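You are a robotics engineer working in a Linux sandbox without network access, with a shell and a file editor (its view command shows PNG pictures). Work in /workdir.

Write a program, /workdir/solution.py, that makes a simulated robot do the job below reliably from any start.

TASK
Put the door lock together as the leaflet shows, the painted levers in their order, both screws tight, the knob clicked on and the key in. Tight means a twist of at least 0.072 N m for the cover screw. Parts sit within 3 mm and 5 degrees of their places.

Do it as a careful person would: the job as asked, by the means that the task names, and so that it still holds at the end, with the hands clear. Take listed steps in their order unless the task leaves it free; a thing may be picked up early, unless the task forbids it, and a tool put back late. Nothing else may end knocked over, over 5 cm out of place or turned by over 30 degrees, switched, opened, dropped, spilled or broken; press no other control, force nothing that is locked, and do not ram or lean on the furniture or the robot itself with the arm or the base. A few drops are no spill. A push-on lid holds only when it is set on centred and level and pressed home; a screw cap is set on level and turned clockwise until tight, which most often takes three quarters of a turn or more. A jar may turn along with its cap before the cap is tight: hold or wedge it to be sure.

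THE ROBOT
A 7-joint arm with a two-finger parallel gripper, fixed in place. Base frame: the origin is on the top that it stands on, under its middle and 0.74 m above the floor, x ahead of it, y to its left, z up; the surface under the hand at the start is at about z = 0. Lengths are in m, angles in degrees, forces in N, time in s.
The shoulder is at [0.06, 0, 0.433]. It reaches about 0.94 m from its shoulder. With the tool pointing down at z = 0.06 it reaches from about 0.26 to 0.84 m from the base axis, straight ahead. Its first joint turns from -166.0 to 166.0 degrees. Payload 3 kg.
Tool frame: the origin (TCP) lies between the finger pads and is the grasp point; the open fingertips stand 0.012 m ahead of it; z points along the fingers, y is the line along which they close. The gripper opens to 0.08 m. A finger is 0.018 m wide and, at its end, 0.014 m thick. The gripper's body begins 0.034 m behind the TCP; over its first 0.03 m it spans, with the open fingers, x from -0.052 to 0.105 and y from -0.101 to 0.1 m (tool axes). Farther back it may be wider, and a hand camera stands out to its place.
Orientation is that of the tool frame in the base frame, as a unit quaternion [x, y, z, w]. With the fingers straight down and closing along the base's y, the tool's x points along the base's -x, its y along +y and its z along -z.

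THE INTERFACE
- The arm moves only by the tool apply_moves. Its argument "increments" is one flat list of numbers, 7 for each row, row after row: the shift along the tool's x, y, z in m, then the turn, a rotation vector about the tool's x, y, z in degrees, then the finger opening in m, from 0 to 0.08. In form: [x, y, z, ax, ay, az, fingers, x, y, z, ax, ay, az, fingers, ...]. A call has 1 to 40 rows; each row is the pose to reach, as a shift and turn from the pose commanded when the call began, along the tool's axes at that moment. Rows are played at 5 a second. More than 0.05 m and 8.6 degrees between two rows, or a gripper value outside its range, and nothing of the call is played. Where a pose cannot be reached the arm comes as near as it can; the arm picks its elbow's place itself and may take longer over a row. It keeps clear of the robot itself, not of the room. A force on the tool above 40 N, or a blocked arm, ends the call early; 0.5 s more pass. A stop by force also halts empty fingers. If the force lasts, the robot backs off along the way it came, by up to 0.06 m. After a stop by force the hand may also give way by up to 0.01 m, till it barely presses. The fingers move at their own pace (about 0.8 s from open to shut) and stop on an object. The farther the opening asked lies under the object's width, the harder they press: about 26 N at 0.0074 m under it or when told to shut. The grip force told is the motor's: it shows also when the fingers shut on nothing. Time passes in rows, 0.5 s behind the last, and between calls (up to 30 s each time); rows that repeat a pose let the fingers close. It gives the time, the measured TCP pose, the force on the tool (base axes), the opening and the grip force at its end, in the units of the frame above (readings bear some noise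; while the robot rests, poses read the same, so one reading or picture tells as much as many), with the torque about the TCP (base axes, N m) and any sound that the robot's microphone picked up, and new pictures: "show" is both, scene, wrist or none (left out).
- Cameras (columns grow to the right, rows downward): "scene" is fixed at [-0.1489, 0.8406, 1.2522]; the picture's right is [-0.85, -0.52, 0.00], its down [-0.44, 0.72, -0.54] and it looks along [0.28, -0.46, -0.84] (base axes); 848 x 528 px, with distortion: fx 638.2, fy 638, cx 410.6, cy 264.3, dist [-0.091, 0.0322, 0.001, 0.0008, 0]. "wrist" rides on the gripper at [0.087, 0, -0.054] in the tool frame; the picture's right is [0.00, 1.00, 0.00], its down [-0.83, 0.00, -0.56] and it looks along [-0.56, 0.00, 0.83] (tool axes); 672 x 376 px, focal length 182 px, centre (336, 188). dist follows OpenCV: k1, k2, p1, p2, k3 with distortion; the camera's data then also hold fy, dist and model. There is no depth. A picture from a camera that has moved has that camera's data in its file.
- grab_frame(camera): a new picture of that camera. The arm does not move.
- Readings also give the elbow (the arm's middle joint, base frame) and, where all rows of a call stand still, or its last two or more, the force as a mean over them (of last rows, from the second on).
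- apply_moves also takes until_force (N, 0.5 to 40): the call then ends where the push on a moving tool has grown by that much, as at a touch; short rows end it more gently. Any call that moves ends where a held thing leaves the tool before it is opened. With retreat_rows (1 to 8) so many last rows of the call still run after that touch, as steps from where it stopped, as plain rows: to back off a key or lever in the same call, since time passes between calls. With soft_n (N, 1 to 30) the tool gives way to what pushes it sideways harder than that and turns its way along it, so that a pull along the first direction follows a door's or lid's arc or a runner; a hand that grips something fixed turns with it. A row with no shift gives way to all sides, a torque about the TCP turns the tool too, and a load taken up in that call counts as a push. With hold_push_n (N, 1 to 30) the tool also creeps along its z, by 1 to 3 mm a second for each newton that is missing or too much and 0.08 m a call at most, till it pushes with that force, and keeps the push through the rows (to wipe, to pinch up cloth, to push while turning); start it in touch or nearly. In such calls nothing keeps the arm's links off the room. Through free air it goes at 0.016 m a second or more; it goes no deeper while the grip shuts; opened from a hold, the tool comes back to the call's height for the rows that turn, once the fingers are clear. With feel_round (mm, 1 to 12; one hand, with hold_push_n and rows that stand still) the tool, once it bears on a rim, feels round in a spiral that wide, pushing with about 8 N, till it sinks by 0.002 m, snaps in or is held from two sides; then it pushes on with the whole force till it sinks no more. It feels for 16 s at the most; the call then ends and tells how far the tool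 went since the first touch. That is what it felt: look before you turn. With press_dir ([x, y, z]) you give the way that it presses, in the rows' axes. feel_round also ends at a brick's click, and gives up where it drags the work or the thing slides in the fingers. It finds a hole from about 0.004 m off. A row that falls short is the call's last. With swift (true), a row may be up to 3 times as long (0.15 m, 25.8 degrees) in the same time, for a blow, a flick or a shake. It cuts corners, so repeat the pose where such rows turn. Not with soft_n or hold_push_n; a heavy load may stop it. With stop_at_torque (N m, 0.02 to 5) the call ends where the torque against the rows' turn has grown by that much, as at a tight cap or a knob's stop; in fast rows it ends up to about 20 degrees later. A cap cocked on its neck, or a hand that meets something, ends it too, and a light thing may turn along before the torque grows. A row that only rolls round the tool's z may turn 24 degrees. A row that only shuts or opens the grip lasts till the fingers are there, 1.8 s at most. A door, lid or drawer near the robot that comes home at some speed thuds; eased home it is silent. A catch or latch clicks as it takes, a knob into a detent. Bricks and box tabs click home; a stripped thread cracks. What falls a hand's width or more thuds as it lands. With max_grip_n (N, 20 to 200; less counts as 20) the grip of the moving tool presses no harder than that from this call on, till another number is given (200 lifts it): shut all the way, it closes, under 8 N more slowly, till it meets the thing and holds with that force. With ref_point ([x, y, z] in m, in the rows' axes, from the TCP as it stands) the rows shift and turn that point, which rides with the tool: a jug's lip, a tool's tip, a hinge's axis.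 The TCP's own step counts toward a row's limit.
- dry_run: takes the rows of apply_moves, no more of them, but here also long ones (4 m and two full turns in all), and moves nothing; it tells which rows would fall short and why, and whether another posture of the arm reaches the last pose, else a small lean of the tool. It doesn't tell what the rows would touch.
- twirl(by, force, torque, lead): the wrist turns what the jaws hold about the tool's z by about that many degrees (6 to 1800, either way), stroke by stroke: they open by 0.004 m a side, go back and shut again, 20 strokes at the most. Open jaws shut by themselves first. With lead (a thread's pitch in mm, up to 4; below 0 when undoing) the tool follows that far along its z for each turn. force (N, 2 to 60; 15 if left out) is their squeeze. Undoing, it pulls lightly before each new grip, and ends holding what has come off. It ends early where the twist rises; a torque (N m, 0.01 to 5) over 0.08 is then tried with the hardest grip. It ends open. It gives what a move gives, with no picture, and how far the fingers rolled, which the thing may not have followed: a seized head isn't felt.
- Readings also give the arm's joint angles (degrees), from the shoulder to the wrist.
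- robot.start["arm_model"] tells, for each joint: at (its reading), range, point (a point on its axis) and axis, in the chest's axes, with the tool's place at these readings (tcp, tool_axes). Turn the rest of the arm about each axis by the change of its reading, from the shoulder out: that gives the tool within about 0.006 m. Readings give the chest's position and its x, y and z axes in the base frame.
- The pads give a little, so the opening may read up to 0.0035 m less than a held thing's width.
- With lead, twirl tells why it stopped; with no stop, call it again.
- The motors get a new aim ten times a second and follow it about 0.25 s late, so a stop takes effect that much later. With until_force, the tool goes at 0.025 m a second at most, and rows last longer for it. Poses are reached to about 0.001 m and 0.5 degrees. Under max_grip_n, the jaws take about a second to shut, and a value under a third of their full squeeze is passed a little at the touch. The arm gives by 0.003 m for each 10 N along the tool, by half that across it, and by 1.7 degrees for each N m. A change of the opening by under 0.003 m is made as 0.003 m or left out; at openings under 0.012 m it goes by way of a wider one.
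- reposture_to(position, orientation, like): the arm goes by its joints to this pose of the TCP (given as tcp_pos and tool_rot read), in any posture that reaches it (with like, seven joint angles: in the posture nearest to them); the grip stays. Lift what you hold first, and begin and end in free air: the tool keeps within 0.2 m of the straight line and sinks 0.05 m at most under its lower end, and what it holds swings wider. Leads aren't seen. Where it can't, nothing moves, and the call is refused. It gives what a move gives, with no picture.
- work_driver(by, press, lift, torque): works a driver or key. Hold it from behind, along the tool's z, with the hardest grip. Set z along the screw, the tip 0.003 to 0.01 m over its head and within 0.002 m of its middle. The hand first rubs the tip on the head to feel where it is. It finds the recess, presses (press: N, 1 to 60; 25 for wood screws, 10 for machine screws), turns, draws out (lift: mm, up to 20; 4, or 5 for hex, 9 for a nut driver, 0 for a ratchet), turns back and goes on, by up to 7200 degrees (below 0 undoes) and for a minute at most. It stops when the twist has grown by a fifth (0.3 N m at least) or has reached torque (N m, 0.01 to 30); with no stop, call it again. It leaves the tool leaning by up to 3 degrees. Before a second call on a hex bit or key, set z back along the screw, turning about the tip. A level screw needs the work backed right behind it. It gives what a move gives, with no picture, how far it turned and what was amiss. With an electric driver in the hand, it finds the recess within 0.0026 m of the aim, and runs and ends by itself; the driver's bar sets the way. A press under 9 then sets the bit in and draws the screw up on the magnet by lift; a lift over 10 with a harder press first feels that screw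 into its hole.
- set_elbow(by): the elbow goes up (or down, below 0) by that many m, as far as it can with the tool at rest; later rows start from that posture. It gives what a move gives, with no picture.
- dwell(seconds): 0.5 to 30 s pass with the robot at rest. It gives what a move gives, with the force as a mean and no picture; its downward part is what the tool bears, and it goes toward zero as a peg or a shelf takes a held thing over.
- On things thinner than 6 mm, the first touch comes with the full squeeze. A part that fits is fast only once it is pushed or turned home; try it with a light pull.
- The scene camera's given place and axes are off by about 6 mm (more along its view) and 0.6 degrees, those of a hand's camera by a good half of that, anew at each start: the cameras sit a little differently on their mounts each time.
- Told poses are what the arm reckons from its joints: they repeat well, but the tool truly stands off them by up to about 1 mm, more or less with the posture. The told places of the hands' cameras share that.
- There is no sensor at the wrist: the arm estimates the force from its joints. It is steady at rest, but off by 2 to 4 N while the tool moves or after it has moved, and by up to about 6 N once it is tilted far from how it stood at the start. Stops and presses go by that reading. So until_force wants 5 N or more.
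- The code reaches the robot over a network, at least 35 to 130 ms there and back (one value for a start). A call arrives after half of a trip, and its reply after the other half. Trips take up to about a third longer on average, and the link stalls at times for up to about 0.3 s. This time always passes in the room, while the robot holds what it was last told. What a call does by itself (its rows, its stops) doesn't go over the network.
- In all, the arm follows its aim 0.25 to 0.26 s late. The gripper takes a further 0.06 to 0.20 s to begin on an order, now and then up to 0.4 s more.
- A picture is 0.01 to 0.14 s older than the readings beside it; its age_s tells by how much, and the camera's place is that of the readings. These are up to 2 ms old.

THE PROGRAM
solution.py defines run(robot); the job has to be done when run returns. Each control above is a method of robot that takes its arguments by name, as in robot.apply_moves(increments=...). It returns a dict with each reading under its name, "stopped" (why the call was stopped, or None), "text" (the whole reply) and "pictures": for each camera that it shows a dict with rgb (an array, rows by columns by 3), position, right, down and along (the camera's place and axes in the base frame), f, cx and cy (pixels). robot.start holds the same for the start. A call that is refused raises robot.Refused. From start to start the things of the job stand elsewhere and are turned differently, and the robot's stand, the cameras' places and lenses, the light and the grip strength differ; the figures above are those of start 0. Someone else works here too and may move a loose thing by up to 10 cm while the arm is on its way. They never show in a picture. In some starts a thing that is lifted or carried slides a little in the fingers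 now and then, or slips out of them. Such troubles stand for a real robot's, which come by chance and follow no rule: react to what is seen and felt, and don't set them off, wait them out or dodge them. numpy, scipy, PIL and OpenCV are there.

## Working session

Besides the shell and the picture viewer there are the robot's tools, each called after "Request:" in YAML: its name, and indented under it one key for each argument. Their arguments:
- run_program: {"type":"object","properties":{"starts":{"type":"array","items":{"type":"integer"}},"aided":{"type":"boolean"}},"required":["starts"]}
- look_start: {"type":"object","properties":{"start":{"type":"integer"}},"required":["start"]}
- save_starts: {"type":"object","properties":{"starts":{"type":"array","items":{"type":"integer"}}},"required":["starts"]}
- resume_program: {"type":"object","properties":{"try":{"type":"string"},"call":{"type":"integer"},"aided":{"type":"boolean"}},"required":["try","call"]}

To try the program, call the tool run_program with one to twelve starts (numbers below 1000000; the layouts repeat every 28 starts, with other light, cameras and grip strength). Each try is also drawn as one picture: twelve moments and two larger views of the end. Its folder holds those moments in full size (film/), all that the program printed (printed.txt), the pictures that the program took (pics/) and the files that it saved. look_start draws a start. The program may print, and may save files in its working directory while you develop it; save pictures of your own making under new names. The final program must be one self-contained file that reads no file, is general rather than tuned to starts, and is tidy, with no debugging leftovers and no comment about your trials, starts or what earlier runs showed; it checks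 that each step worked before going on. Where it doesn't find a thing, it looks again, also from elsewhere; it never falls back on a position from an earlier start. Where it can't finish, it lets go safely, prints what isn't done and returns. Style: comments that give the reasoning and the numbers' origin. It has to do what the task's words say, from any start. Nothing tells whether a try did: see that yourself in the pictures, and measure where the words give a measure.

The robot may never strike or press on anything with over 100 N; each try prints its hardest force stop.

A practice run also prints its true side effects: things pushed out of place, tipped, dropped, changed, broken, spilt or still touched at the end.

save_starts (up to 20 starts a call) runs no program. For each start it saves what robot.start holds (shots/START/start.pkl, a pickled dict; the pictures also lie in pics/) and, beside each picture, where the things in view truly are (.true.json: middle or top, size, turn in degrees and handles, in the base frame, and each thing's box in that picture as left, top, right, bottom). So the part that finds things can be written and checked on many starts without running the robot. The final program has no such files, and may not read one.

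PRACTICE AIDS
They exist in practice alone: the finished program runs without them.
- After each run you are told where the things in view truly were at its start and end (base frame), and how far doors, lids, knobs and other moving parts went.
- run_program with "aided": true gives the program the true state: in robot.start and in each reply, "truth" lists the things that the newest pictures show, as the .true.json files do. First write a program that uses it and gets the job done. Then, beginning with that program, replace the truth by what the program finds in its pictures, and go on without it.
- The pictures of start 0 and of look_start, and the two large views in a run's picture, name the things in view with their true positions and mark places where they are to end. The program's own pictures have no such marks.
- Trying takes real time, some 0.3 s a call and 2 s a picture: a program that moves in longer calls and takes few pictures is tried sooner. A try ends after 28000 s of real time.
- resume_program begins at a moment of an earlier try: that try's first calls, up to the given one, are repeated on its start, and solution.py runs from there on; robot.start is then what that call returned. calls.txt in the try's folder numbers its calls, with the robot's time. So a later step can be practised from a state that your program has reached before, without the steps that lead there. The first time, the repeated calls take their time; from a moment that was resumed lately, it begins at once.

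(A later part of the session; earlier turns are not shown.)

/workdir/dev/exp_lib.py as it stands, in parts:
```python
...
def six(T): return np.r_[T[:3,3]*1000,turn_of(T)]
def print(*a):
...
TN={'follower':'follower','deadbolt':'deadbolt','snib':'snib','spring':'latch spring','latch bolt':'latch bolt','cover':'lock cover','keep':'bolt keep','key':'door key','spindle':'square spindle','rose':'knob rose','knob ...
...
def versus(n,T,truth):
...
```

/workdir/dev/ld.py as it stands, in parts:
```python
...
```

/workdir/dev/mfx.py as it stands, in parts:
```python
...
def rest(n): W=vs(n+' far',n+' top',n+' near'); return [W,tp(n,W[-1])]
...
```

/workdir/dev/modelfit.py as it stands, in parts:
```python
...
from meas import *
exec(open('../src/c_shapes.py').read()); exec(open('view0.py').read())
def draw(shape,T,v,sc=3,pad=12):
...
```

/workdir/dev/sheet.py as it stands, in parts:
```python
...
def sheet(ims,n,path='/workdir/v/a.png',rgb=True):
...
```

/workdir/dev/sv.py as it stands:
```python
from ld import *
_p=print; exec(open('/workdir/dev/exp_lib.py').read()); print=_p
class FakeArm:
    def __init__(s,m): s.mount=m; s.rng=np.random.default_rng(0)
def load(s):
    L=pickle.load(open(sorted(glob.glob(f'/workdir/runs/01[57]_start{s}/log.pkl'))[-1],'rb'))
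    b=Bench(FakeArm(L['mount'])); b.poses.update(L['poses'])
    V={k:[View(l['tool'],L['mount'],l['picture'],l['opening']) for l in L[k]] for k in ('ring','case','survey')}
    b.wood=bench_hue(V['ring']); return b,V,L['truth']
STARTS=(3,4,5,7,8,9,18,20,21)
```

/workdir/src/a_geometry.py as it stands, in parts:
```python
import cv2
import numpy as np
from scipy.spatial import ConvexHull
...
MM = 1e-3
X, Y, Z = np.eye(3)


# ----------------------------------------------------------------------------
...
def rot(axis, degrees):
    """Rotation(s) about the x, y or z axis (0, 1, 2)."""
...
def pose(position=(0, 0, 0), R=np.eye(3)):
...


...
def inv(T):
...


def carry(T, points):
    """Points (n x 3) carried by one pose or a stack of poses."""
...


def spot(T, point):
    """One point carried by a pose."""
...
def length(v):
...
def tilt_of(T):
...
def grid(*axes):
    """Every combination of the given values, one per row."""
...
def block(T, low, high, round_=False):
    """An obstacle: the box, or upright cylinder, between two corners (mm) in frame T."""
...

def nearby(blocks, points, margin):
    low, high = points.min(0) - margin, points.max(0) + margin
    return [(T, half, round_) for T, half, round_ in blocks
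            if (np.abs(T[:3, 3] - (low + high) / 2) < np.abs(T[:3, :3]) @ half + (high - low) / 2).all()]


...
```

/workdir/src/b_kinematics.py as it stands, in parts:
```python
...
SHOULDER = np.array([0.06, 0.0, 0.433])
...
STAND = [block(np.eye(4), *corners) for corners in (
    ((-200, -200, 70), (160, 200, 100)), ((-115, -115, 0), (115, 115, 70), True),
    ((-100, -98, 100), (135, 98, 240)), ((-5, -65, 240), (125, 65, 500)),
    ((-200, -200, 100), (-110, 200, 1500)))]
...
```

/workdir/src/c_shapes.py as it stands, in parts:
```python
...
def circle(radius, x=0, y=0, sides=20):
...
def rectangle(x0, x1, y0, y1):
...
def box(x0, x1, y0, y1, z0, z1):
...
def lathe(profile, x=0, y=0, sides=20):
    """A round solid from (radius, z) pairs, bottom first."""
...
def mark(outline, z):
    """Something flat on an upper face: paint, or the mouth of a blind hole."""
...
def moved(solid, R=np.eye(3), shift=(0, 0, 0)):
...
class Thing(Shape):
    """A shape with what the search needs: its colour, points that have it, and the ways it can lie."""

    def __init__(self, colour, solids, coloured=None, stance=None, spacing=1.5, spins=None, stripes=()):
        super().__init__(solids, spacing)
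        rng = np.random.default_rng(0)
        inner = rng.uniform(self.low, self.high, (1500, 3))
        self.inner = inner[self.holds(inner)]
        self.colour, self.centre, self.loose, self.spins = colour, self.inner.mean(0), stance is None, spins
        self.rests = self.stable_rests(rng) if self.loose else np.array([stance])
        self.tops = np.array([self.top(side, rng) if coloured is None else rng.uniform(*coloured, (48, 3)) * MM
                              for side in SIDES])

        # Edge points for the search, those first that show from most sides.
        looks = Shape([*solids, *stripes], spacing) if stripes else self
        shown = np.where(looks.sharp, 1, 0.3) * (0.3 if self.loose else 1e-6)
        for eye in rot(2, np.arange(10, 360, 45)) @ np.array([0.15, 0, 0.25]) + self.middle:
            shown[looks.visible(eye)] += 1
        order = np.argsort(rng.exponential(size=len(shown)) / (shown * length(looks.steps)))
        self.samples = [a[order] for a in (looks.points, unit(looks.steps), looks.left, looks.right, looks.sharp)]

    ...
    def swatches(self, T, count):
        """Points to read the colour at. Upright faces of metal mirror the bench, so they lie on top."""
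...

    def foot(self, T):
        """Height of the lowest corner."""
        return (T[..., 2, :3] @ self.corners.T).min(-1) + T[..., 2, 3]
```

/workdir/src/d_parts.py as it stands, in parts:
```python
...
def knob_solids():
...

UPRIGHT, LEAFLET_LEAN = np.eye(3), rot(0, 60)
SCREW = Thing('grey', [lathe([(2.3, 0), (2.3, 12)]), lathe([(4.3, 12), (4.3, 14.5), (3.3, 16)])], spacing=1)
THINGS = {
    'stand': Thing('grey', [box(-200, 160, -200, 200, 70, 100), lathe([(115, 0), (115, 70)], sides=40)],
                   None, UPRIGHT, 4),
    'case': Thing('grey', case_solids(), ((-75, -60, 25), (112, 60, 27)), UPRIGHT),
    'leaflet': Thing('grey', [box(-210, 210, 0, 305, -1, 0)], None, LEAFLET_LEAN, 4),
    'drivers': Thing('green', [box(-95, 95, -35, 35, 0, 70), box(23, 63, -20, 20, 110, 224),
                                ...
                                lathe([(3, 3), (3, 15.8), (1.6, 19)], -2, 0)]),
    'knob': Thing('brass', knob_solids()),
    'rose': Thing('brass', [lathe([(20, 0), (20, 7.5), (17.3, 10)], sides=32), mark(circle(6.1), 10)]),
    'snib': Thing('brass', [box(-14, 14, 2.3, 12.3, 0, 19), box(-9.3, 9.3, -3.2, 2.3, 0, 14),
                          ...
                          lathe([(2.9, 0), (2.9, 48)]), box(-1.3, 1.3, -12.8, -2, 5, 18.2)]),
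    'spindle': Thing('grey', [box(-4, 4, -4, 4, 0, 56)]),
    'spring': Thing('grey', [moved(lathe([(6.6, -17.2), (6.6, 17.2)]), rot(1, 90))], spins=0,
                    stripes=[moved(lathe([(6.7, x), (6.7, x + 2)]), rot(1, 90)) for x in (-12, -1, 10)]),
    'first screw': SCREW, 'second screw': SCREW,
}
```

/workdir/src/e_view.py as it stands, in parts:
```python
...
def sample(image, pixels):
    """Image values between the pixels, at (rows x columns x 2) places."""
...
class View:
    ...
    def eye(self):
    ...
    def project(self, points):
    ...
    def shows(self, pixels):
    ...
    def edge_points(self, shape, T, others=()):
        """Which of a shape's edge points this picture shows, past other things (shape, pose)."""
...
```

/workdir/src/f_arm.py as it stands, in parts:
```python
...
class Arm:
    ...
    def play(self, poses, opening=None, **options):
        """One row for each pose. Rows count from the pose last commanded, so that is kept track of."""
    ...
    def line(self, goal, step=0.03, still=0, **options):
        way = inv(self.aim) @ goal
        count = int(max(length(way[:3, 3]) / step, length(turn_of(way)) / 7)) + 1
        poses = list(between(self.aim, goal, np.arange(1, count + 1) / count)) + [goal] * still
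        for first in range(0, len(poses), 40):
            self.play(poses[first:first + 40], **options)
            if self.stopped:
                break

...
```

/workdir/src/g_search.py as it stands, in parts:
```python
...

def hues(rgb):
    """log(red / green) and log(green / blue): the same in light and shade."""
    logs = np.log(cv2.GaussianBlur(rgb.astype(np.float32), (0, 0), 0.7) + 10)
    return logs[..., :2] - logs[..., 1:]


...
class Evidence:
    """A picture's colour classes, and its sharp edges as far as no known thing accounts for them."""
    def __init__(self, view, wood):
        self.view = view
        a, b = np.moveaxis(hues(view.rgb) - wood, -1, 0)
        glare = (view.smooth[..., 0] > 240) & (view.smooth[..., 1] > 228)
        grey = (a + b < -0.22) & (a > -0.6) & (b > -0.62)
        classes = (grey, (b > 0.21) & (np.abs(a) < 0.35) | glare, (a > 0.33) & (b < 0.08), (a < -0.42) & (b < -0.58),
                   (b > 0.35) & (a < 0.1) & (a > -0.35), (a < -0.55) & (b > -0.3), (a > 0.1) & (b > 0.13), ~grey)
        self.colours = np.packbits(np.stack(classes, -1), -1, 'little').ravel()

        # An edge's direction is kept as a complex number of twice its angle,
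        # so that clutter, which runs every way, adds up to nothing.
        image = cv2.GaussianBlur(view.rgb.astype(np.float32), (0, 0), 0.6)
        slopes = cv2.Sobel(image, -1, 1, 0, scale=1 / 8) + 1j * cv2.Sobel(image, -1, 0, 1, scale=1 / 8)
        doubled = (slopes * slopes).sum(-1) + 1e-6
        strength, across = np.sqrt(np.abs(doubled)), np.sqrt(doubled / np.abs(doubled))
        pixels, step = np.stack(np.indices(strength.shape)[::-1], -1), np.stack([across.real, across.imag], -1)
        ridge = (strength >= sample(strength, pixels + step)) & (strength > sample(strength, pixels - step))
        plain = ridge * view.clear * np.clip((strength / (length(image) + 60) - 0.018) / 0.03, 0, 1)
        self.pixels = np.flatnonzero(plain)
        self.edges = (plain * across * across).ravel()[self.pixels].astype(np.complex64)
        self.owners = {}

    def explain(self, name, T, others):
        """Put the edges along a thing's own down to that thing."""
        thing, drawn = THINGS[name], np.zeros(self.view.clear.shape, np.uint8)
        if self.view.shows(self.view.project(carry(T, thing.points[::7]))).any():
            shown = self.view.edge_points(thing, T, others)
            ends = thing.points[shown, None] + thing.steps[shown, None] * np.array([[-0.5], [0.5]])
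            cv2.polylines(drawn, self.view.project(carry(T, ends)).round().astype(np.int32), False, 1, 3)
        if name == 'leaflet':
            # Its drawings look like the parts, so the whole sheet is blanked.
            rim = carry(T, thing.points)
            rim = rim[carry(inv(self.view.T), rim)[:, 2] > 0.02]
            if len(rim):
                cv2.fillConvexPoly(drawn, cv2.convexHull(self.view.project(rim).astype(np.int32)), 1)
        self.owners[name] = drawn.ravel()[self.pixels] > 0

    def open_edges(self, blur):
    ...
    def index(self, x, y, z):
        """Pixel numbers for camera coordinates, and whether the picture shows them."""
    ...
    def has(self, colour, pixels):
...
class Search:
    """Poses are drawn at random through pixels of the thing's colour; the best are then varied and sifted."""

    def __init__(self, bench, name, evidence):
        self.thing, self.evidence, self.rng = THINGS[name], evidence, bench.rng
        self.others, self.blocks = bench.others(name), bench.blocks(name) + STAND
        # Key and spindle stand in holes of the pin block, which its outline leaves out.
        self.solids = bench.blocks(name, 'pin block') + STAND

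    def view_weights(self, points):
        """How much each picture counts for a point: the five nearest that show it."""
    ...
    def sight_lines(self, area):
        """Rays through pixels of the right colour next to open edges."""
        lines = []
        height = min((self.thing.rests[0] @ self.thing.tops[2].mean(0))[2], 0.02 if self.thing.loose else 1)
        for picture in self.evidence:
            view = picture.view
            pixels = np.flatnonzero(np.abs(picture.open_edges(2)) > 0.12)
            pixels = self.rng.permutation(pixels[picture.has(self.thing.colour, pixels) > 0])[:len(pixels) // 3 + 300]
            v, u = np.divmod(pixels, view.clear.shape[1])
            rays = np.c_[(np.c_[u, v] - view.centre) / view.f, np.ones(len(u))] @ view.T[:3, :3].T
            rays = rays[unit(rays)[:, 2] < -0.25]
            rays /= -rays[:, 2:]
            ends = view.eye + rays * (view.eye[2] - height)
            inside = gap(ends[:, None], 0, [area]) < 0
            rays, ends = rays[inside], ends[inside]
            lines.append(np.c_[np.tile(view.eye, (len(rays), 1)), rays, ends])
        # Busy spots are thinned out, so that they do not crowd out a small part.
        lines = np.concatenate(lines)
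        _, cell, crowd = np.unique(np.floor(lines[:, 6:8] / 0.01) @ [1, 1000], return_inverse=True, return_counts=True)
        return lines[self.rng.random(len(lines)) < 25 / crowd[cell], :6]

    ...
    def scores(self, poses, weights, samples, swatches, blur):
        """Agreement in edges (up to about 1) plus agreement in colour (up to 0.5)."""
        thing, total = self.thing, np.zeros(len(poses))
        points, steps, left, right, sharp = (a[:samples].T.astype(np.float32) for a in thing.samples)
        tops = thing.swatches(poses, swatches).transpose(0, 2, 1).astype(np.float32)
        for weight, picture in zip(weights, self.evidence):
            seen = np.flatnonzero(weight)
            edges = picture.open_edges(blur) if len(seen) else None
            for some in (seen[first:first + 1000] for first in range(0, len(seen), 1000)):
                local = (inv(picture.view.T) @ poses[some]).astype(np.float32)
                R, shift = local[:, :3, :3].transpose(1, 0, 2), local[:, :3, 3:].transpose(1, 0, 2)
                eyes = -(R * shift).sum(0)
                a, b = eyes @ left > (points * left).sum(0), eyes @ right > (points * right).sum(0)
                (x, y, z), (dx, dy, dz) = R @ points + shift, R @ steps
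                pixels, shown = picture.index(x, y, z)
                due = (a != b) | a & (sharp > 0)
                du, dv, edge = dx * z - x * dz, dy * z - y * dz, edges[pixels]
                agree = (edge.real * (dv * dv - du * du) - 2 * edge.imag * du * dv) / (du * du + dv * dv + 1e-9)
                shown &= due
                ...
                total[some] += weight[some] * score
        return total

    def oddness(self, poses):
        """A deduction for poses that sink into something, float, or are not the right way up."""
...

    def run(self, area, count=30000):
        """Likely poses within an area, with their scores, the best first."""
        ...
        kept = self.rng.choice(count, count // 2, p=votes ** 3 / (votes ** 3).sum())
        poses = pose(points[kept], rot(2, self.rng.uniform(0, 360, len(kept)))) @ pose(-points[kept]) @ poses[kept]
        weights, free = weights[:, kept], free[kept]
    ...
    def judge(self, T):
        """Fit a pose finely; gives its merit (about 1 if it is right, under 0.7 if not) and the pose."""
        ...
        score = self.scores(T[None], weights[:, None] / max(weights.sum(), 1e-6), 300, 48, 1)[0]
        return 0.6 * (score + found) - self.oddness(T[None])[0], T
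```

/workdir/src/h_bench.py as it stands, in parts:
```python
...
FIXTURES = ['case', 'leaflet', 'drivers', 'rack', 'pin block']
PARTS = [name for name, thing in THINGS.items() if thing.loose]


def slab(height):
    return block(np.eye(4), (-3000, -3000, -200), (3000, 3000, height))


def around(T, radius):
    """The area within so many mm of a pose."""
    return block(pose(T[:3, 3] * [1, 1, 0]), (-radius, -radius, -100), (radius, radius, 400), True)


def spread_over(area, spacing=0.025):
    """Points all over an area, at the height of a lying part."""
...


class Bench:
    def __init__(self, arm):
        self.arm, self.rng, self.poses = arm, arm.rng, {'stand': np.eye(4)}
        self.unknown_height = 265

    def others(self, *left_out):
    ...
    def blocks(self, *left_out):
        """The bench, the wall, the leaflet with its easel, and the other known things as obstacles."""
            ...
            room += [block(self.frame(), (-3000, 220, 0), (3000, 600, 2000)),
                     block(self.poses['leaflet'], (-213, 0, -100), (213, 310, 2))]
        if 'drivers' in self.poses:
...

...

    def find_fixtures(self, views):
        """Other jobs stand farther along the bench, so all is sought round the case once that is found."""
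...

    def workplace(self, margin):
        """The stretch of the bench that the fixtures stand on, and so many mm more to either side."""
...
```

View /workdir/v/a.png

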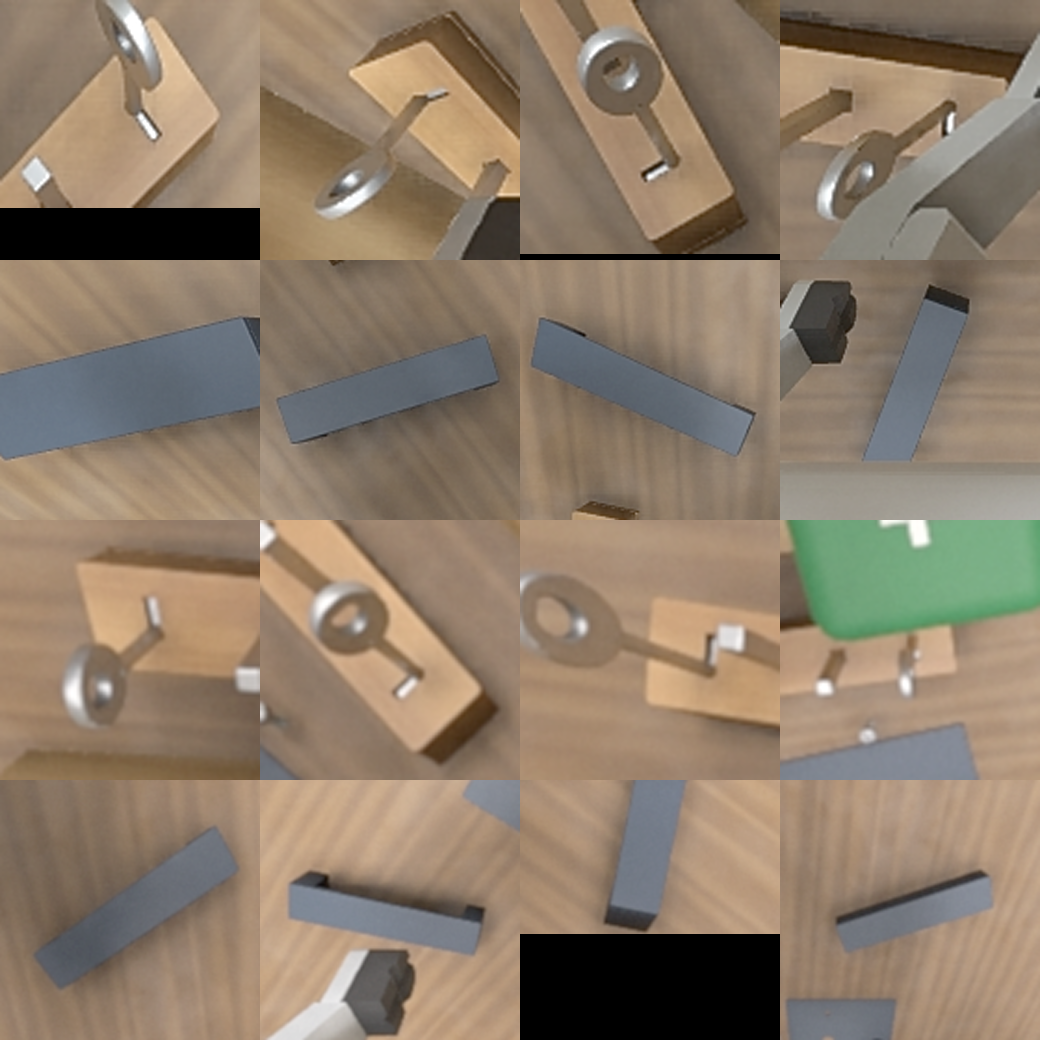

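```bash
cd /workdir; python3 - <<'E'
import re
p='src/g_search.py'; s=open(p).read()
old=s[s.index('    def run(self, area, count=30000):'):s.index('        poses = pose(points[kept], rot(2, self.rng.uniform')]
new='''    def votes(self, points, weights):
        """For each point, how well the pictures agree on the thing's colour and an open edge there."""
        votes = np.full(len(points), 1e-3)
        for weight, picture in zip(weights, self.evidence):
            if weight.any():
                pixels = picture.index(*carry(inv(picture.view.T), points).T)[0]
                votes += weight * picture.has(self.thing.colour, pixels) * picture.busy(0.08)[pixels]
        return votes ** 3

    def sites(self, area, count):
        """Small areas round the spots where most is left unexplained."""
        lines, found = self.sight_lines(area), []
        if len(lines):
            points = self.guesses(lines, 20000)[1]
            votes = self.votes(points, self.view_weights(points))
            points = self.rng.choice(points, 1000, p=votes / votes.sum())
            apart = length(points[:, None] - points)
            crowd = (apart < 15 * MM).sum(1)
            while crowd.any() and len(found) < count:
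                found.append(around(points[crowd.argmax()], 50))
                crowd = crowd * (apart[crowd.argmax()] > 50 * MM)
        return found

    def run(self, area):
        """Likely poses within an area, the best first."""
        lines, count = self.sight_lines(area), 30000 if area[1][0] > 0.15 else 10000
        if not len(lines):
            return []
        poses, points, free = self.guesses(lines, count)
        weights = self.view_weights(points)
        votes = self.votes(points, weights)
        kept = self.rng.choice(count, count // 2, p=votes / votes.sum())
'''
s=s.replace(old,new)
s=s.replace("np.flatnonzero(np.abs(picture.open_edges(2)) > 0.12)","np.flatnonzero(picture.busy(0.12))")
s=s.replace('''        self.owners = {}

    def explain(self, name, T, others):
        """Put the edges along a thing's own down to that thing."""
''','''        self.owners, self.unrest = {}, None

    def forget(self, name):
        if self.owners.pop(name, np.False_).any():
            self.unrest = None

    def explain(self, name, T, others):
        """Put the edges along a thing's own down to that thing."""
''')
s=s.replace('''        self.owners[name] = drawn.ravel()[self.pixels] > 0
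''','''        if drawn.any():
            self.owners[name], self.unrest = drawn.ravel()[self.pixels] > 0, None

    def busy(self, least):
        """The pixels next to open edges of that strength."""
        if self.unrest is None:
            self.unrest = (100 * np.abs(self.open_edges(2))).astype(np.uint8)
        return self.unrest >= 100 * least
''')
s=s.replace('''    def __init__(self, bench, name, evidence):
        self.thing, self.evidence, self.rng = THINGS[name], evidence, bench.rng''','''    def __init__(self, bench, name):
        self.thing, self.evidence, self.rng = THINGS[name], bench.evidence, bench.rng''')
open(p,'w').write(s)

p='src/h_bench.py'; s=open(p).read()
old=s[s.index('def slab(height):'):s.index('def spread_over')]
s=s.replace(old,'')
s=s.replace('''PARTS = [name for name, thing in THINGS.items() if thing.loose]
''','''PARTS = [name for name, thing in THINGS.items() if thing.loose]

# Merits (see Search.judge): a thing in plain view, one that may be a look-alike, one that is half covered.
SURE, FAIR, POOR = 0.9, 0.76, 0.6
''')
s=s.replace('''        self.unknown_height = 265
''','''        self.unknown_height, self.evidence, self.merits, self.guesses = 265, [], {}, {}
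''')
old=s[s.index('    def find_fixtures'):s.index('    def workplace')]
new='''    def weigh(self, views):
        """From now on, go by these pictures."""
        self.evidence = [Evidence(view, self.wood) for view in views]
        for name, T in self.poses.items():
            self.note(name, T)

    def note(self, name, T):
        self.poses[name] = self.guesses[name] = T
        for picture in self.evidence:
            picture.explain(name, T, self.others(name))

    def forget(self, name):
        self.poses.pop(name, None)
        for picture in self.evidence:
            picture.forget(name)

    def seek(self, name, least, area=None, sites=0):
        """Weigh the last guess at a thing's pose against what a search turns up; keep the best if it has that merit."""
        self.forget(name)
        search, middle = Search(self, name), THINGS[name].middle
        areas = [] if area is None else search.sites(area, sites) if sites else [area]
        guesses = [T for part in areas for T in search.run(part)[:2 if sites else 4]]
        results = [search.judge(T) for T in guesses + [self.guesses.get(name)] if T is not None]
        if not results:
            return False
        if guesses and name in PARTS:
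            T = max(results, key=first)[1]
            results += [search.judge(T @ pose(middle, rot(axis, 180)) @ pose(-middle)) for axis in range(3)]
        self.merits[name], T = max(results, key=first)
        self.guesses[name] = THINGS[name].upright_twin(T)
        if self.merits[name] > least:
            self.note(name, self.guesses[name])
        return name in self.poses

    def find_fixtures(self):
        """Other jobs stand farther along the bench, so all is sought round the case once that is found."""
        for name in 3 * FIXTURES:
            if name not in self.poses:
                self.seek(name, POOR, around(self.middle('case'), 550) if 'case' in self.poses else around(SHOULDER, 950))
        return all(name in self.poses for name in FIXTURES)

    def find_parts(self, area):
        """Large parts and clear cases first: each takes its edges out of the search for the rest."""
        for least, sites in ((SURE, 0), (FAIR, 5), (POOR, 3)):
            for name in PARTS:
                if name not in self.poses:
                    self.seek(name, least, area, sites)

    def middle(self, name):
        return spot(self.poses[name], THINGS[name].middle)

'''
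s=s.replace(old,new)
open(p,'w').write(s)

p='src/a_geometry.py'; s=open(p).read()
s=s.replace('''def nearby(blocks''','''def slab(height):
    return block(np.eye(4), (-3000, -3000, -200), (3000, 3000, height))


def around(point, radius):
    """The area within so many mm of a point."""
    return block(pose(point * [1, 1, 0]), (-radius, -radius, -100), (radius, radius, 400), True)


def nearby(blocks''')
s=s.replace('''import cv2
''','''from operator import itemgetter

import cv2
''').replace('''X, Y, Z = np.eye(3)
''','''X, Y, Z = np.eye(3)
first = itemgetter(0)
''')
open(p,'w').write(s)

p='src/c_shapes.py'; s=open(p).read()
s=s.replace('''spacing=1.5, spins=None, stripes=()):''','''spacing=1.5, spins=None, twins=(np.eye(3),), stripes=()):''')
s=s.replace('''        self.rests = self.stable''','''        self.twins = pose(self.middle, np.array(twins)) @ pose(-self.middle)
        self.rests = self.stable''')
s=s.replace('''    def foot(self, T):''','''    def upright_twin(self, T):
        """Of the poses that look the same, the most upright."""
        twins = T @ (pose(R=rot(0, np.arange(360))) if self.spins == 0 else self.twins)
        return twins[tilt_of(twins).round(1).argmin()]

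    def foot(self, T):''')
s=s.replace('''    """A shape with what the search needs: its colour, points that have it, and the ways it can lie."""''','''    """A shape with what the search needs: its colour, points that have it, and the ways it can lie.

    A fixture has a stance. A round thing spins about one axis; twins are the turns that leave a thing alike.
    """''')
open(p,'w').write(s)

p='src/d_parts.py'; s=open(p).read()
s=s.replace('''UPRIGHT, LEAFLET_LEAN = np.eye(3), rot(0, 60)
''','''UPRIGHT, LEAFLET_LEAN = np.eye(3), rot(0, 60)
HALVES, QUARTERS, ALL_ROUND = (rot(2, np.arange(0, 360, step)) for step in (180, 90, 15))
''')
s=s.replace('''(3.3, 16)])], spacing=1)''','''(3.3, 16)])],
              spacing=1, spins=2, twins=ALL_ROUND)''')
s=s.replace("Thing('brass', knob_solids()),","Thing('brass', knob_solids(), twins=HALVES),")
s=s.replace("mark(circle(6.1), 10)]),","mark(circle(6.1), 10)],\n                  spins=2, twins=ALL_ROUND),")
s=s.replace("[box(-4, 4, -4, 4, 0, 56)]),","[box(-4, 4, -4, 4, 0, 56)], twins=np.r_[QUARTERS, QUARTERS @ rot(0, 180)]),")
s=s.replace("rot(1, 90))], spins=0,","rot(1, 90))], spins=0, twins=HALVES,")
open(p,'w').write(s)
for p in ('src/f_arm.py','src/g_search.py'):
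    s=open(p).read()
    s=s.replace("for first in range(0, len(poses), 40):\n            self.play(poses[first:first + 40]","for start in range(0, len(poses), 40):\n            self.play(poses[start:start + 40]")
    s=s.replace("(seen[first:first + 1000] for first in range(0, len(seen), 1000))","(seen[start:start + 1000] for start in range(0, len(seen), 1000))")
    open(p,'w').write(s)
E
cd dev; cat > t2.py <<'E'
from sv import *
for s in map(int,sys.argv[1:]):
    b,V,truth=load(s); P=pickle.load(open(f'/tmp/poses{s}.pkl','rb')); b.poses={'stand':np.eye(4)}; t=time.time()
    b.weigh(V['ring']); ok=b.find_fixtures()
    print(s,ok,'%.0fs'%(time.time()-t),'; '.join('%s %.2f %s'%(n[:4],b.merits.get(n,0),six(inv(P[n])@b.guesses[n])[[0,1,5]].round().astype(int).tolist()) for n in FIXTURES))
E
export OMP_NUM_THREADS=1 OPENBLAS_NUM_THREADS=1; python3 t2.py 3 4 5 7 8 & python3 t2.py 9 18 20 21; wait
```

```text
9 True 8s case 1.18 [0, 0, 0]; leaf 0.75 [15, 122, -90]; driv 0.87 [-1, -1, 0]; rack 1.04 [0, -1, 0]; pin  1.22 [-1, 0, 0]
18 False 8s case 1.09 [-1, 0, 0]; leaf 0.65 [-12, 76, -91]; driv 0.29 [-719, -254, -4]; rack 1.04 [-3, 0, -180]; pin  1.14 [-2, 0, 0]
20 True 9s case 1.14 [0, 0, 0]; leaf 1.04 [-1, -4, 0]; driv 0.88 [0, 0, 0]; rack 1.03 [0, 1, 0]; pin  1.26 [0, 0, -180]
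21 True 8s case 1.16 [0, 0, 0]; leaf 0.63 [-43, 79, 90]; driv 0.79 [0, -1, 0]; rack 1.10 [0, 0, 0]; pin  1.33 [0, 0, 0]
3 True 6s case 1.13 [0, 0, 0]; leaf 1.05 [1, -4, 0]; driv 0.85 [0, -1, 0]; rack 1.01 [-2, 0, -180]; pin  1.24 [-1, -1, -180]
4 False 8s case 1.16 [-1, 0, 0]; leaf 0.51 [141, 62, -90]; driv 0.85 [1, -2, 0]; rack 1.02 [-3, 0, -180]; pin  1.25 [0, 1, 180]
5 False 9s case 1.16 [0, 0, 0]; leaf 0.64 [355, 52, 89]; driv 0.34 [-486, 193, -98]; rack 1.14 [0, 0, 0]; pin  1.32 [0, 0, 0]
7 True 5s case 1.19 [0, 0, 0]; leaf 0.73 [98, 65, 91]; driv 0.97 [0, -1, 0]; rack 0.97 [-2, 0, -180]; pin  1.26 [0, 0, 0]
8 False 6s case 1.16 [-1, 0, 0]; leaf 0.59 [-55, 90, -75]; driv 0.80 [0, 0, 0]; rack 1.03 [0, 0, 0]; pin  1.26 [21, 0, 0]
```

```bash
cd /workdir; python3 - <<'E'
p='src/d_parts.py'; s=open(p).read()
s=s.replace("[box(-210, 210, 0, 305, -1, 0)], None, LEAFLET_LEAN, 4)","[box(-210, 210, 0, 305, -1, 0)], ((-208, 2, 0), (208, 303, 0)), LEAFLET_LEAN, 4)")
open(p,'w').write(s)
p='src/h_bench.py'; s=open(p).read()
s=s.replace('''        for name in 3 * FIXTURES:
            if name not in self.poses:
                self.seek(name, POOR, around(self.middle('case'), 550) if 'case' in self.poses else around(SHOULDER, 950))
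''','''        for least in (SURE, FAIR, FAIR, POOR):
            for name in FIXTURES:
                area = around(self.middle('case'), 550) if 'case' in self.poses else around(SHOULDER, 950)
                if name not in self.poses:
                    self.seek(name, least, area)
''')
open(p,'w').write(s)
E
cd dev; export OMP_NUM_THREADS=1 OPENBLAS_NUM_THREADS=1; python3 t2.py 3 4 5 7 8 & python3 t2.py 9 18 20 21; wait; grep -h high ../runs/01[57]*/dbg.txt; grep -l high ../runs/01[57]*/dbg.txt
```

```text
9 True 7s case 1.18 [0, 0, 0]; leaf 1.02 [0, -3, 0]; driv 0.87 [-1, -1, 0]; rack 1.04 [0, -1, 0]; pin  1.22 [-1, 0, 0]
18 True 7s case 1.09 [-1, 0, 0]; leaf 0.94 [-1, -1, -1]; driv 0.63 [-4, -1, 0]; rack 1.04 [-3, 0, -180]; pin  1.14 [-1, 0, 0]
20 True 7s case 1.14 [0, 0, 0]; leaf 0.95 [-1, -4, 0]; driv 0.88 [0, 0, 0]; rack 1.03 [0, 1, 0]; pin  1.26 [0, 0, -180]
21 True 7s case 1.16 [0, 0, 0]; leaf 1.10 [0, -3, 0]; driv 0.79 [0, -1, 0]; rack 1.10 [0, 0, 0]; pin  1.33 [0, 0, -180]
3 True 7s case 1.13 [0, 0, 0]; leaf 0.99 [1, -4, 0]; driv 0.86 [0, 0, 0]; rack 1.05 [0, 0, 0]; pin  1.24 [-1, -1, 180]
4 True 7s case 1.16 [-1, 0, 0]; leaf 0.89 [0, -3, 0]; driv 0.84 [1, -2, 0]; rack 1.02 [-3, 0, -180]; pin  1.25 [0, 1, 0]
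5 True 6s case 1.16 [0, 0, 0]; leaf 1.02 [-3, -3, 0]; driv 0.87 [0, 0, 0]; rack 1.14 [0, 0, 0]; pin  1.32 [0, 0, 0]
7 True 6s case 1.19 [0, 0, 0]; leaf 0.99 [3, -4, 0]; driv 0.94 [0, -1, 0]; rack 0.97 [-2, 0, -180]; pin  1.26 [0, 0, 0]
8 True 6s case 1.16 [-1, 0, 0]; leaf 0.97 [2, -3, 0]; driv 0.80 [0, 0, 0]; rack 0.98 [-2, 0, 180]; pin  1.26 [21, 0, 0]
high 5 77.8
../runs/015_start18/dbg.txt
```

```bash
cd /workdir/dev; cat > t.py <<'E'
from sv import *
for s in map(int,sys.argv[1:]):
    b,V,truth=load(s); V=V['survey']+V['case']; t=time.time()
    b.weigh(V)
    for n in FIXTURES[1:]: b.seek(n,0,around(b.middle(n),120) if n=='pin block' else None)
    b.find_parts(b.workplace(300)); o=[]
    for n in PARTS:
        T=b.guesses[n]; m=b.merits[n]
        d=versus(n,T,truth); bad=abs(d[:3]).max()>3 or abs(d[3:]).max()>8
        if bad or m<.85 or 'screw' in n: o.append('%s %.2f'%(n[:6],m)+(' !%s'%d.round().astype(int) if bad and 'screw' not in n else '')+(' %s'%np.r_[T[:3,3]*1000,tilt_of(T)].round().astype(int) if 'screw' in n else ''))
    print(s,'%.0fs'%(time.time()-t),' '.join('; '.join(o).split()))
    pickle.dump(b.poses,open(f'/tmp/poses{s}.pkl','wb'))
E
export OMP_NUM_THREADS=1 OPENBLAS_NUM_THREADS=1; timeout 560 python3 t.py 3 4 5 7 8 & timeout 560 python3 t.py 9 18 20 21; wait
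```

```text
9 58s first 0.98 [ 374 -233 2 1]; second 0.66 [ 151 -520 1 77]
18 61s red le 0.83; spring 0.76 ![-89 150 1 -14 0]; first 0.98 [412 437 0 1]; second 0.89 [567 122 14 1]
20 61s blue l 0.79; spring 0.79; first 0.94 [ 287 -191 1 0]; second 0.94 [434 151 1 2]
21 46s spring 0.82; first 1.03 [ -18 -321 2 1]; second 0.98 [ 181 -182 4 3]
3 50s knob 0.83; first 0.96 [ 399 -368 2 1]; second 0.62 [480 -63 3 82]
4 56s keep 1.17 ![ -1 2 0 -180 1]; key 0.81; spindl 0.76 ![ -49 -197 -29 -39 90]; spring 0.74; first 0.94 [418 -68 3 1]; second 0.91 [325 144 1 2]
5 41s blue l 0.72; first 1.02 [ 184 -280 2 1]; second 0.91 [ 414 -204 0 2]
7 55s spring 0.80; first 0.98 [434 -70 2 2]; second 0.97 [ 663 -311 1 1]
8 41s red le 0.80; key 1.01 ![210 161 9 -8 12]; first 0.94 [ 332 -461 2 3]; second 0.94 [ 291 -569 2 0]
```

```bash
cd /workdir/dev; cat > t2.py <<'E'
from sv import *
ims=[]
def crops(V,p,items,k=2,r=45):
    W=sorted([v for v in V if v.shows(v.project(p))],key=lambda v:length(v.eye-p))[:k]; o=[]
    for v in W:
        u=v.project(p).astype(int); lo=np.maximum(u-r,0); sc=110/r
        im=cv2.resize(((v.rgb[lo[1]:u[1]+r,lo[0]:u[0]+r]/255)**.7*255).astype(np.uint8),None,fx=sc,fy=sc,interpolation=cv2.INTER_CUBIC)
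        for S,T in items:
            for q in (v.project(carry(T,S.points[v.edge_points(S,T)]))-lo+.5)*sc-.5: cv2.circle(im,tuple((q*16).astype(int)),6,(255,0,255),-1,cv2.LINE_AA,4)
        o.append(im)
    return o
for s,n in ((18,'spring'),(4,'spindle'),(8,'key'),(9,'second screw'),(3,'second screw')):
    b,V,truth=load(s); P=pickle.load(open(f'/tmp/poses{s}.pkl','rb')); V=V['survey']+V['case']
    t=truth.get(TN[n]); print(s,t, [k for k in truth if 'screw' in k])
    ims+=crops(V,spot(P[n],THINGS[n].middle),[(THINGS[n],P[n])])+crops(V,np.array(t['centre']) if t else P['cover'][:3,3],[],3)
sheet(ims,5)
E
python3 t2.py
```

```text
18 {'name': 'latch spring', 'centre': [0.29, 0.369, 0.007], 'size': [0.036, 0.014, 0.014], 'yaw': -169.0, 'tilt': 0, 'foot_top_z': [0.0, 0.014]} ['cover screw']
4 {'name': 'square spindle', 'centre': [0.389, 0.025, 0.033], 'size': [0.008, 0.008, 0.056], 'yaw': -71.0, 'tilt': 0, 'foot_top_z': [0.005, 0.061]} ['cover screw', 'electric cross screwdriver', 'cross screwdriver']
8 {'name': 'door key', 'centre': [0.387, -0.645, 0.042], 'size': [0.006, 0.027, 0.073], 'yaw': -81.0, 'tilt': 0, 'foot_top_z': [0.005, 0.078]} ['cover screw']
9 {'name': 'cover screw', 'centre': [0.15, -0.548, 0.009], 'size': [0.009, 0.009, 0.016], 'yaw': 20.0, 'tilt': 47, 'foot_top_z': [-0.001, 0.019]} ['cover screw']
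3 {'name': 'cover screw', 'centre': [0.484, -0.056, 0.004], 'size': [0.009, 0.009, 0.016], 'yaw': 162.0, 'tilt': 78, 'foot_top_z': [-0.004, 0.011]} ['cover screw']
```

View /workdir/v/a.png

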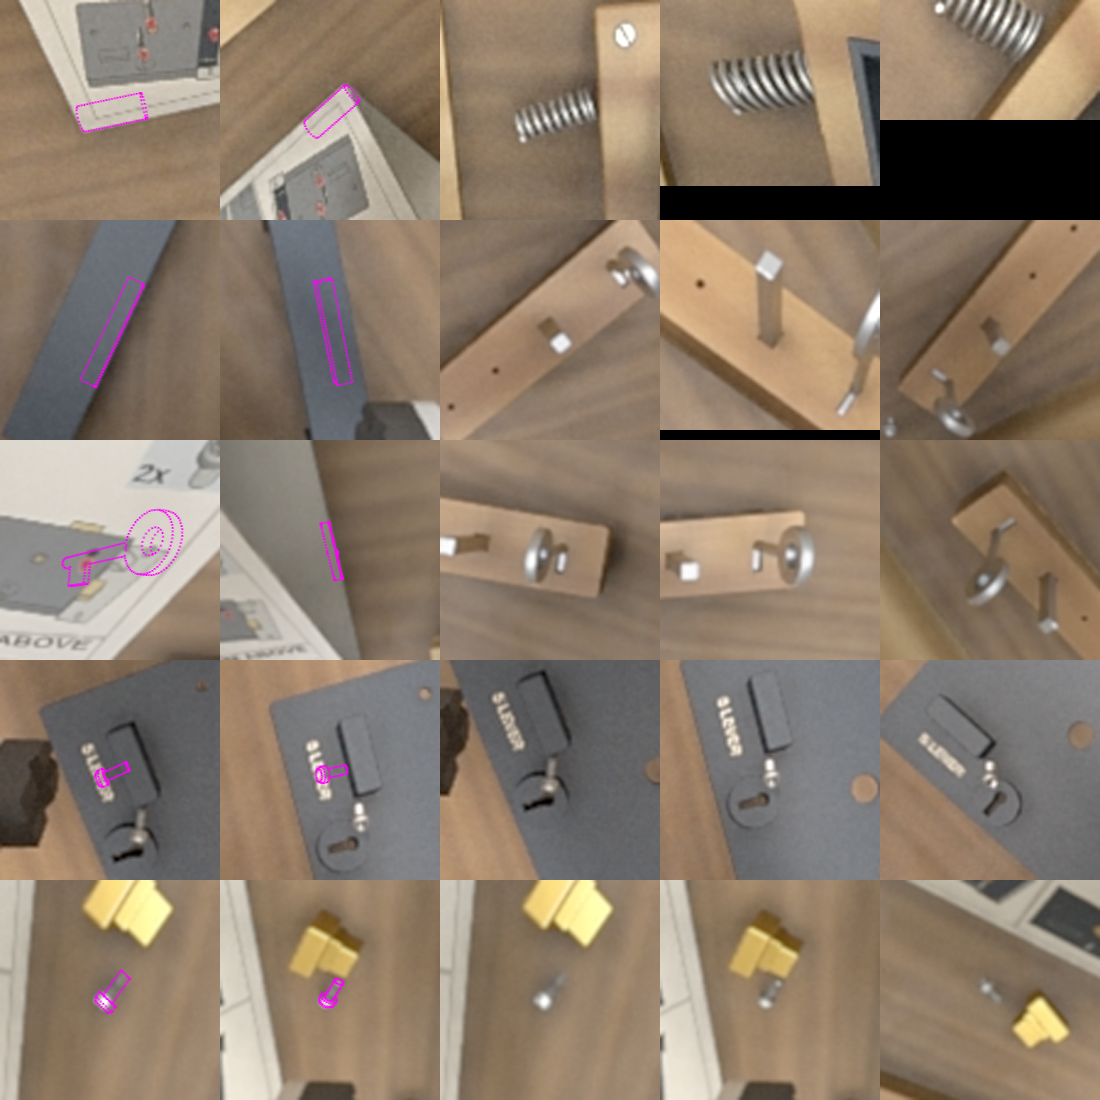

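```bash
cd /workdir; python3 - <<'E'
p='src/g_search.py'; s=open(p).read()
s=s.replace('''        if name == 'leaflet':
            # Its drawings look like the parts, so the whole sheet is blanked.
            rim = carry(T, thing.points)
            rim = rim[carry(inv(self.view.T), rim)[:, 2] > 0.02]
''','''        if name in PRINTED:
            rim = carry(T, PRINTED[name])
            rim = rim[carry(inv(self.view.T), rim)[:, 2] > 0.02]
''')
s=s.replace('''

def hues(rgb):''','''
# Drawings and lettering look like small parts, so their edges are left out.
PRINTED = {'leaflet': grid(np.linspace(-216, 216, 20), np.linspace(-6, 311, 15), [0]) * MM,
           'cover': grid([-61, -18], [-53, -41], [2.5]) * MM}


def hues(rgb):''',1)
s=s.replace('''        self.solids = bench.blocks(name, 'pin block') + STAND
''','''        self.solids = bench.blocks(name, 'pin block') + STAND
''')
s=s.replace('''        return 0.6 * (score + found) - self.oddness(T[None])[0], T''','''        return (0.6 if len(views) > 1 else 0.3) * (score + found) - self.oddness(T[None])[0], T''')
open(p,'w').write(s)
p='src/h_bench.py'; s=open(p).read()
s=s.replace('''                     block(self.poses['leaflet'], (-213, 0, -100), (213, 310, 2))]''','''                     block(self.poses['leaflet'], (-213, 0, -100), (213, 310, 2)),
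                     block(self.poses['leaflet'] @ pose(R=LEAFLET_LEAN.T), (-213, 0, 0), (213, 300, 20))]''')
s=s.replace('''        for least, sites in ((SURE, 0), (FAIR, 5), (POOR, 3)):
            for name in PARTS:
                if name not in self.poses:
                    self.seek(name, least, area, sites)
''','''        for least, sites in ((SURE, 0), (FAIR, 5), (POOR, 3)):
            for name in PARTS:
                if name in ('key', 'spindle') and name not in self.poses:
                    self.seek(name, FAIR, around(self.middle('pin block'), 100))
                if name not in self.poses:
                    self.seek(name, least, area, sites)
''')
open(p,'w').write(s)
E
cd dev; cat > t2.py <<'E'
from sv import *
b,V,truth=load(9); P=pickle.load(open(f'/tmp/poses9.pkl','rb')); V=V['survey']+V['case']; T=P['cover']; p=T[:3,3]
v=sorted([v for v in V if v.shows(v.project(p))],key=lambda v:length(v.eye-p))[1]
g=grid(np.arange(70,-70,-.25),np.arange(-85,85,.25),[2.5])[:,[1,0,2]]*MM
im=sample(v.rgb,v.project(carry(T,g)).reshape(560,680,2)).astype(np.uint8)
cv2.rectangle(im,((85-61)*4,(70+41)*4),((85-18)*4,(70+53)*4),(255,0,0)); sheet([im],1)
E
python3 t2.py;  export OMP_NUM_THREADS=1 OPENBLAS_NUM_THREADS=1; timeout 560 python3 t.py 4 8 & timeout 560 python3 t.py 9 18; wait
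```

```text
4 45s keep 1.17 ![ 0 2 0 -180 1]; key 0.82; spindl 0.83; spring 0.73; first 0.93 [418 -68 2 1]; second 0.91 [325 144 1 1]
8 40s red le 0.80; first 0.94 [ 332 -461 2 1]; second 0.94 [ 291 -569 2 0]
9 56s first 0.97 [ 374 -233 2 1]; second 0.61 [ 137 -541 7 74]
18 46s red le 0.83; spring 0.67; first 0.98 [412 437 0 1]; second 0.88 [281 364 8 97]
```

View /workdir/v/a.png

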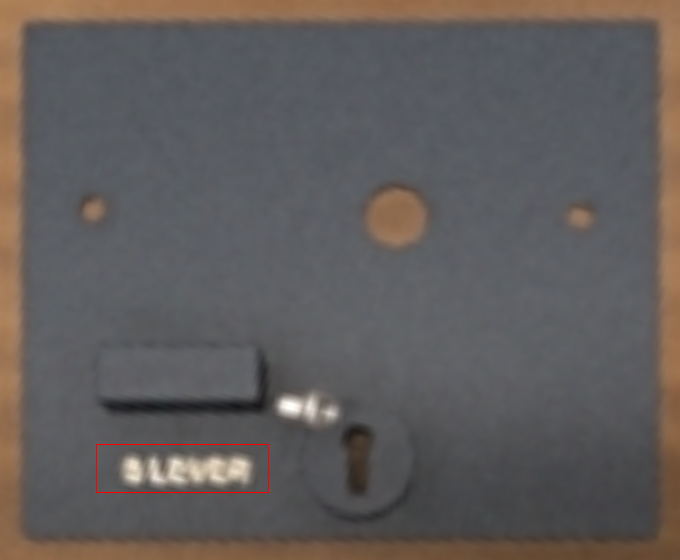

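```bash
cd /workdir; python3 - <<'E'
p='src/g_search.py'; s=open(p).read()
s=s.replace('''# Drawings and lettering look like small parts, so their edges are left out.''','''# Drawings, lettering and coils look like small parts, so all edges within these outlines are left out.''')
s=s.replace("""grid([-61, -18], [-53, -41], [2.5]) * MM}""","""grid([-56, -21], [-53, -42], [2.5]) * MM, 'spring': 1.08 * THINGS['spring'].corners}""").replace('PRINTED','PATTERNED')
open(p,'w').write(s)
E
cd dev; cat > t2.py <<'E'
from sv import *
def spring(k): return Thing('grey', [moved(lathe([(6.6, -17.2), (6.6, 17.2)]), rot(1, 90))], spins=0, twins=HALVES,stripes=[moved(lathe([(6.7, x), (6.7, x + 1)]), rot(1, 90)) for x in np.linspace(-14,13,k)])
for s in map(int,sys.argv[1:]):
    b,V,truth=load(s); b.poses=pickle.load(open(f'/tmp/poses{s}.pkl','rb')); V=V['survey']+V['case']; b.poses.pop('second screw',0); b.weigh(V); T0=b.poses['spring']; o=[]
    for k in (3,8):
        THINGS['spring']=spring(k); b.note('spring',T0)
        S=Search(b,'spring'); F=max((S.judge(T) for a in S.sites(b.workplace(300),4) for T in S.run(a)[:2]),key=first)
        def parts(m,T):
            w=S.view_weights(carry(T,S.thing.swatches(T,8))).sum(1); w[w<np.sort(w)[-5]]=0
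            return '%.2f (sc %.2f od %.2f)'%(m,S.scores(T[None],w[:,None]/w.sum(),300,48,1)[0],S.oddness(T[None])[0])
        f=parts(*F); b.forget('spring'); o.append(parts(*S.judge(T0))+' false '+f)
    print(s,' | '.join(o))
E
export OMP_NUM_THREADS=1 OPENBLAS_NUM_THREADS=1; timeout 560 python3 t2.py 3 4 5 7 8 & timeout 560 python3 t2.py 9 18 20 21; wait
```

```text
9 0.86 (sc 0.75 od 0.00) false 0.53 (sc 0.69 od 0.04) | 0.85 (sc 0.74 od 0.00) false 0.51 (sc 0.71 od 0.00)
18 0.66 (sc 0.54 od 0.00) false 0.54 (sc 0.66 od 0.04) | 0.66 (sc 0.54 od 0.00) false 0.60 (sc 0.69 od 0.00)
20 0.79 (sc 0.74 od 0.00) false 0.54 (sc 0.62 od 0.00) | 0.79 (sc 0.75 od 0.00) false 0.56 (sc 0.56 od 0.00)
21 0.83 (sc 0.74 od 0.00) false 0.62 (sc 0.71 od 0.08) | 0.83 (sc 0.75 od 0.00) false 0.61 (sc 0.73 od 0.08)
3 0.96 (sc 0.82 od 0.00) false 0.66 (sc 0.69 od 0.00) | 0.98 (sc 0.86 od 0.00) false 0.51 (sc 0.62 od 0.00)
4 0.76 (sc 0.68 od 0.00) false 0.56 (sc 0.70 od 0.00) | 0.76 (sc 0.68 od 0.00) false 0.69 (sc 0.69 od 0.00)
5 0.81 (sc 0.67 od 0.00) false 0.54 (sc 0.71 od 0.00) | 0.82 (sc 0.68 od 0.00) false 0.55 (sc 0.67 od 0.00)
7 0.80 (sc 0.67 od 0.00) false 0.58 (sc 0.70 od 0.00) | 0.80 (sc 0.67 od 0.00) false 0.66 (sc 0.75 od 0.04)
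8 0.83 (sc 0.75 od 0.00) false 0.49 (sc 0.72 od 0.04) | 0.82 (sc 0.74 od 0.00) false 0.52 (sc 0.70 od 0.00)
```

```bash
cd /workdir/dev; cat > t3.py <<'E'
from sv import *
ims=[]
for s in (18,4,7):
    b,V,truth=load(s); P=pickle.load(open(f'/tmp/poses{s}.pkl','rb')); V=V['survey']+V['case']; p=P['spring'][:3,3]
    for v in sorted([v for v in V if v.shows(v.project(p))],key=lambda v:length(v.eye-p))[:5]:
        light=np.log(v.rgb.sum(-1,dtype=np.float32)+60)
        r=cv2.morphologyEx(light,cv2.MORPH_CLOSE,np.ones((4,4)))-cv2.morphologyEx(light,cv2.MORPH_OPEN,np.ones((4,4)))
        r=cv2.morphologyEx(r,cv2.MORPH_OPEN,np.ones((5,5)))
        u=v.project(p).astype(int); lo=np.maximum(u-55,0); sl=np.s_[lo[1]:u[1]+55,lo[0]:u[0]+55]
        im=v.rgb.copy(); im[r>.12,2]=255; im[r>.25]=(255,0,0); print('%.0f'%(length(v.eye-p)*1000),'%.3f'%(r>.12).mean(),end='; ')
        ims.append(cv2.resize(np.vstack([v.rgb[sl],im[sl]]),None,fx=1.6,fy=1.6))
sheet(ims,5)
E
python3 t3.py
```

```text
220 0.009; 232 0.005; 238 0.007; 261 0.015; 273 0.017; 251 0.009; 265 0.003; 267 0.003; 297 0.003; 310 0.001; 277 0.004; 279 0.003; 292 0.018; 329 0.012; 337 0.012; 
```

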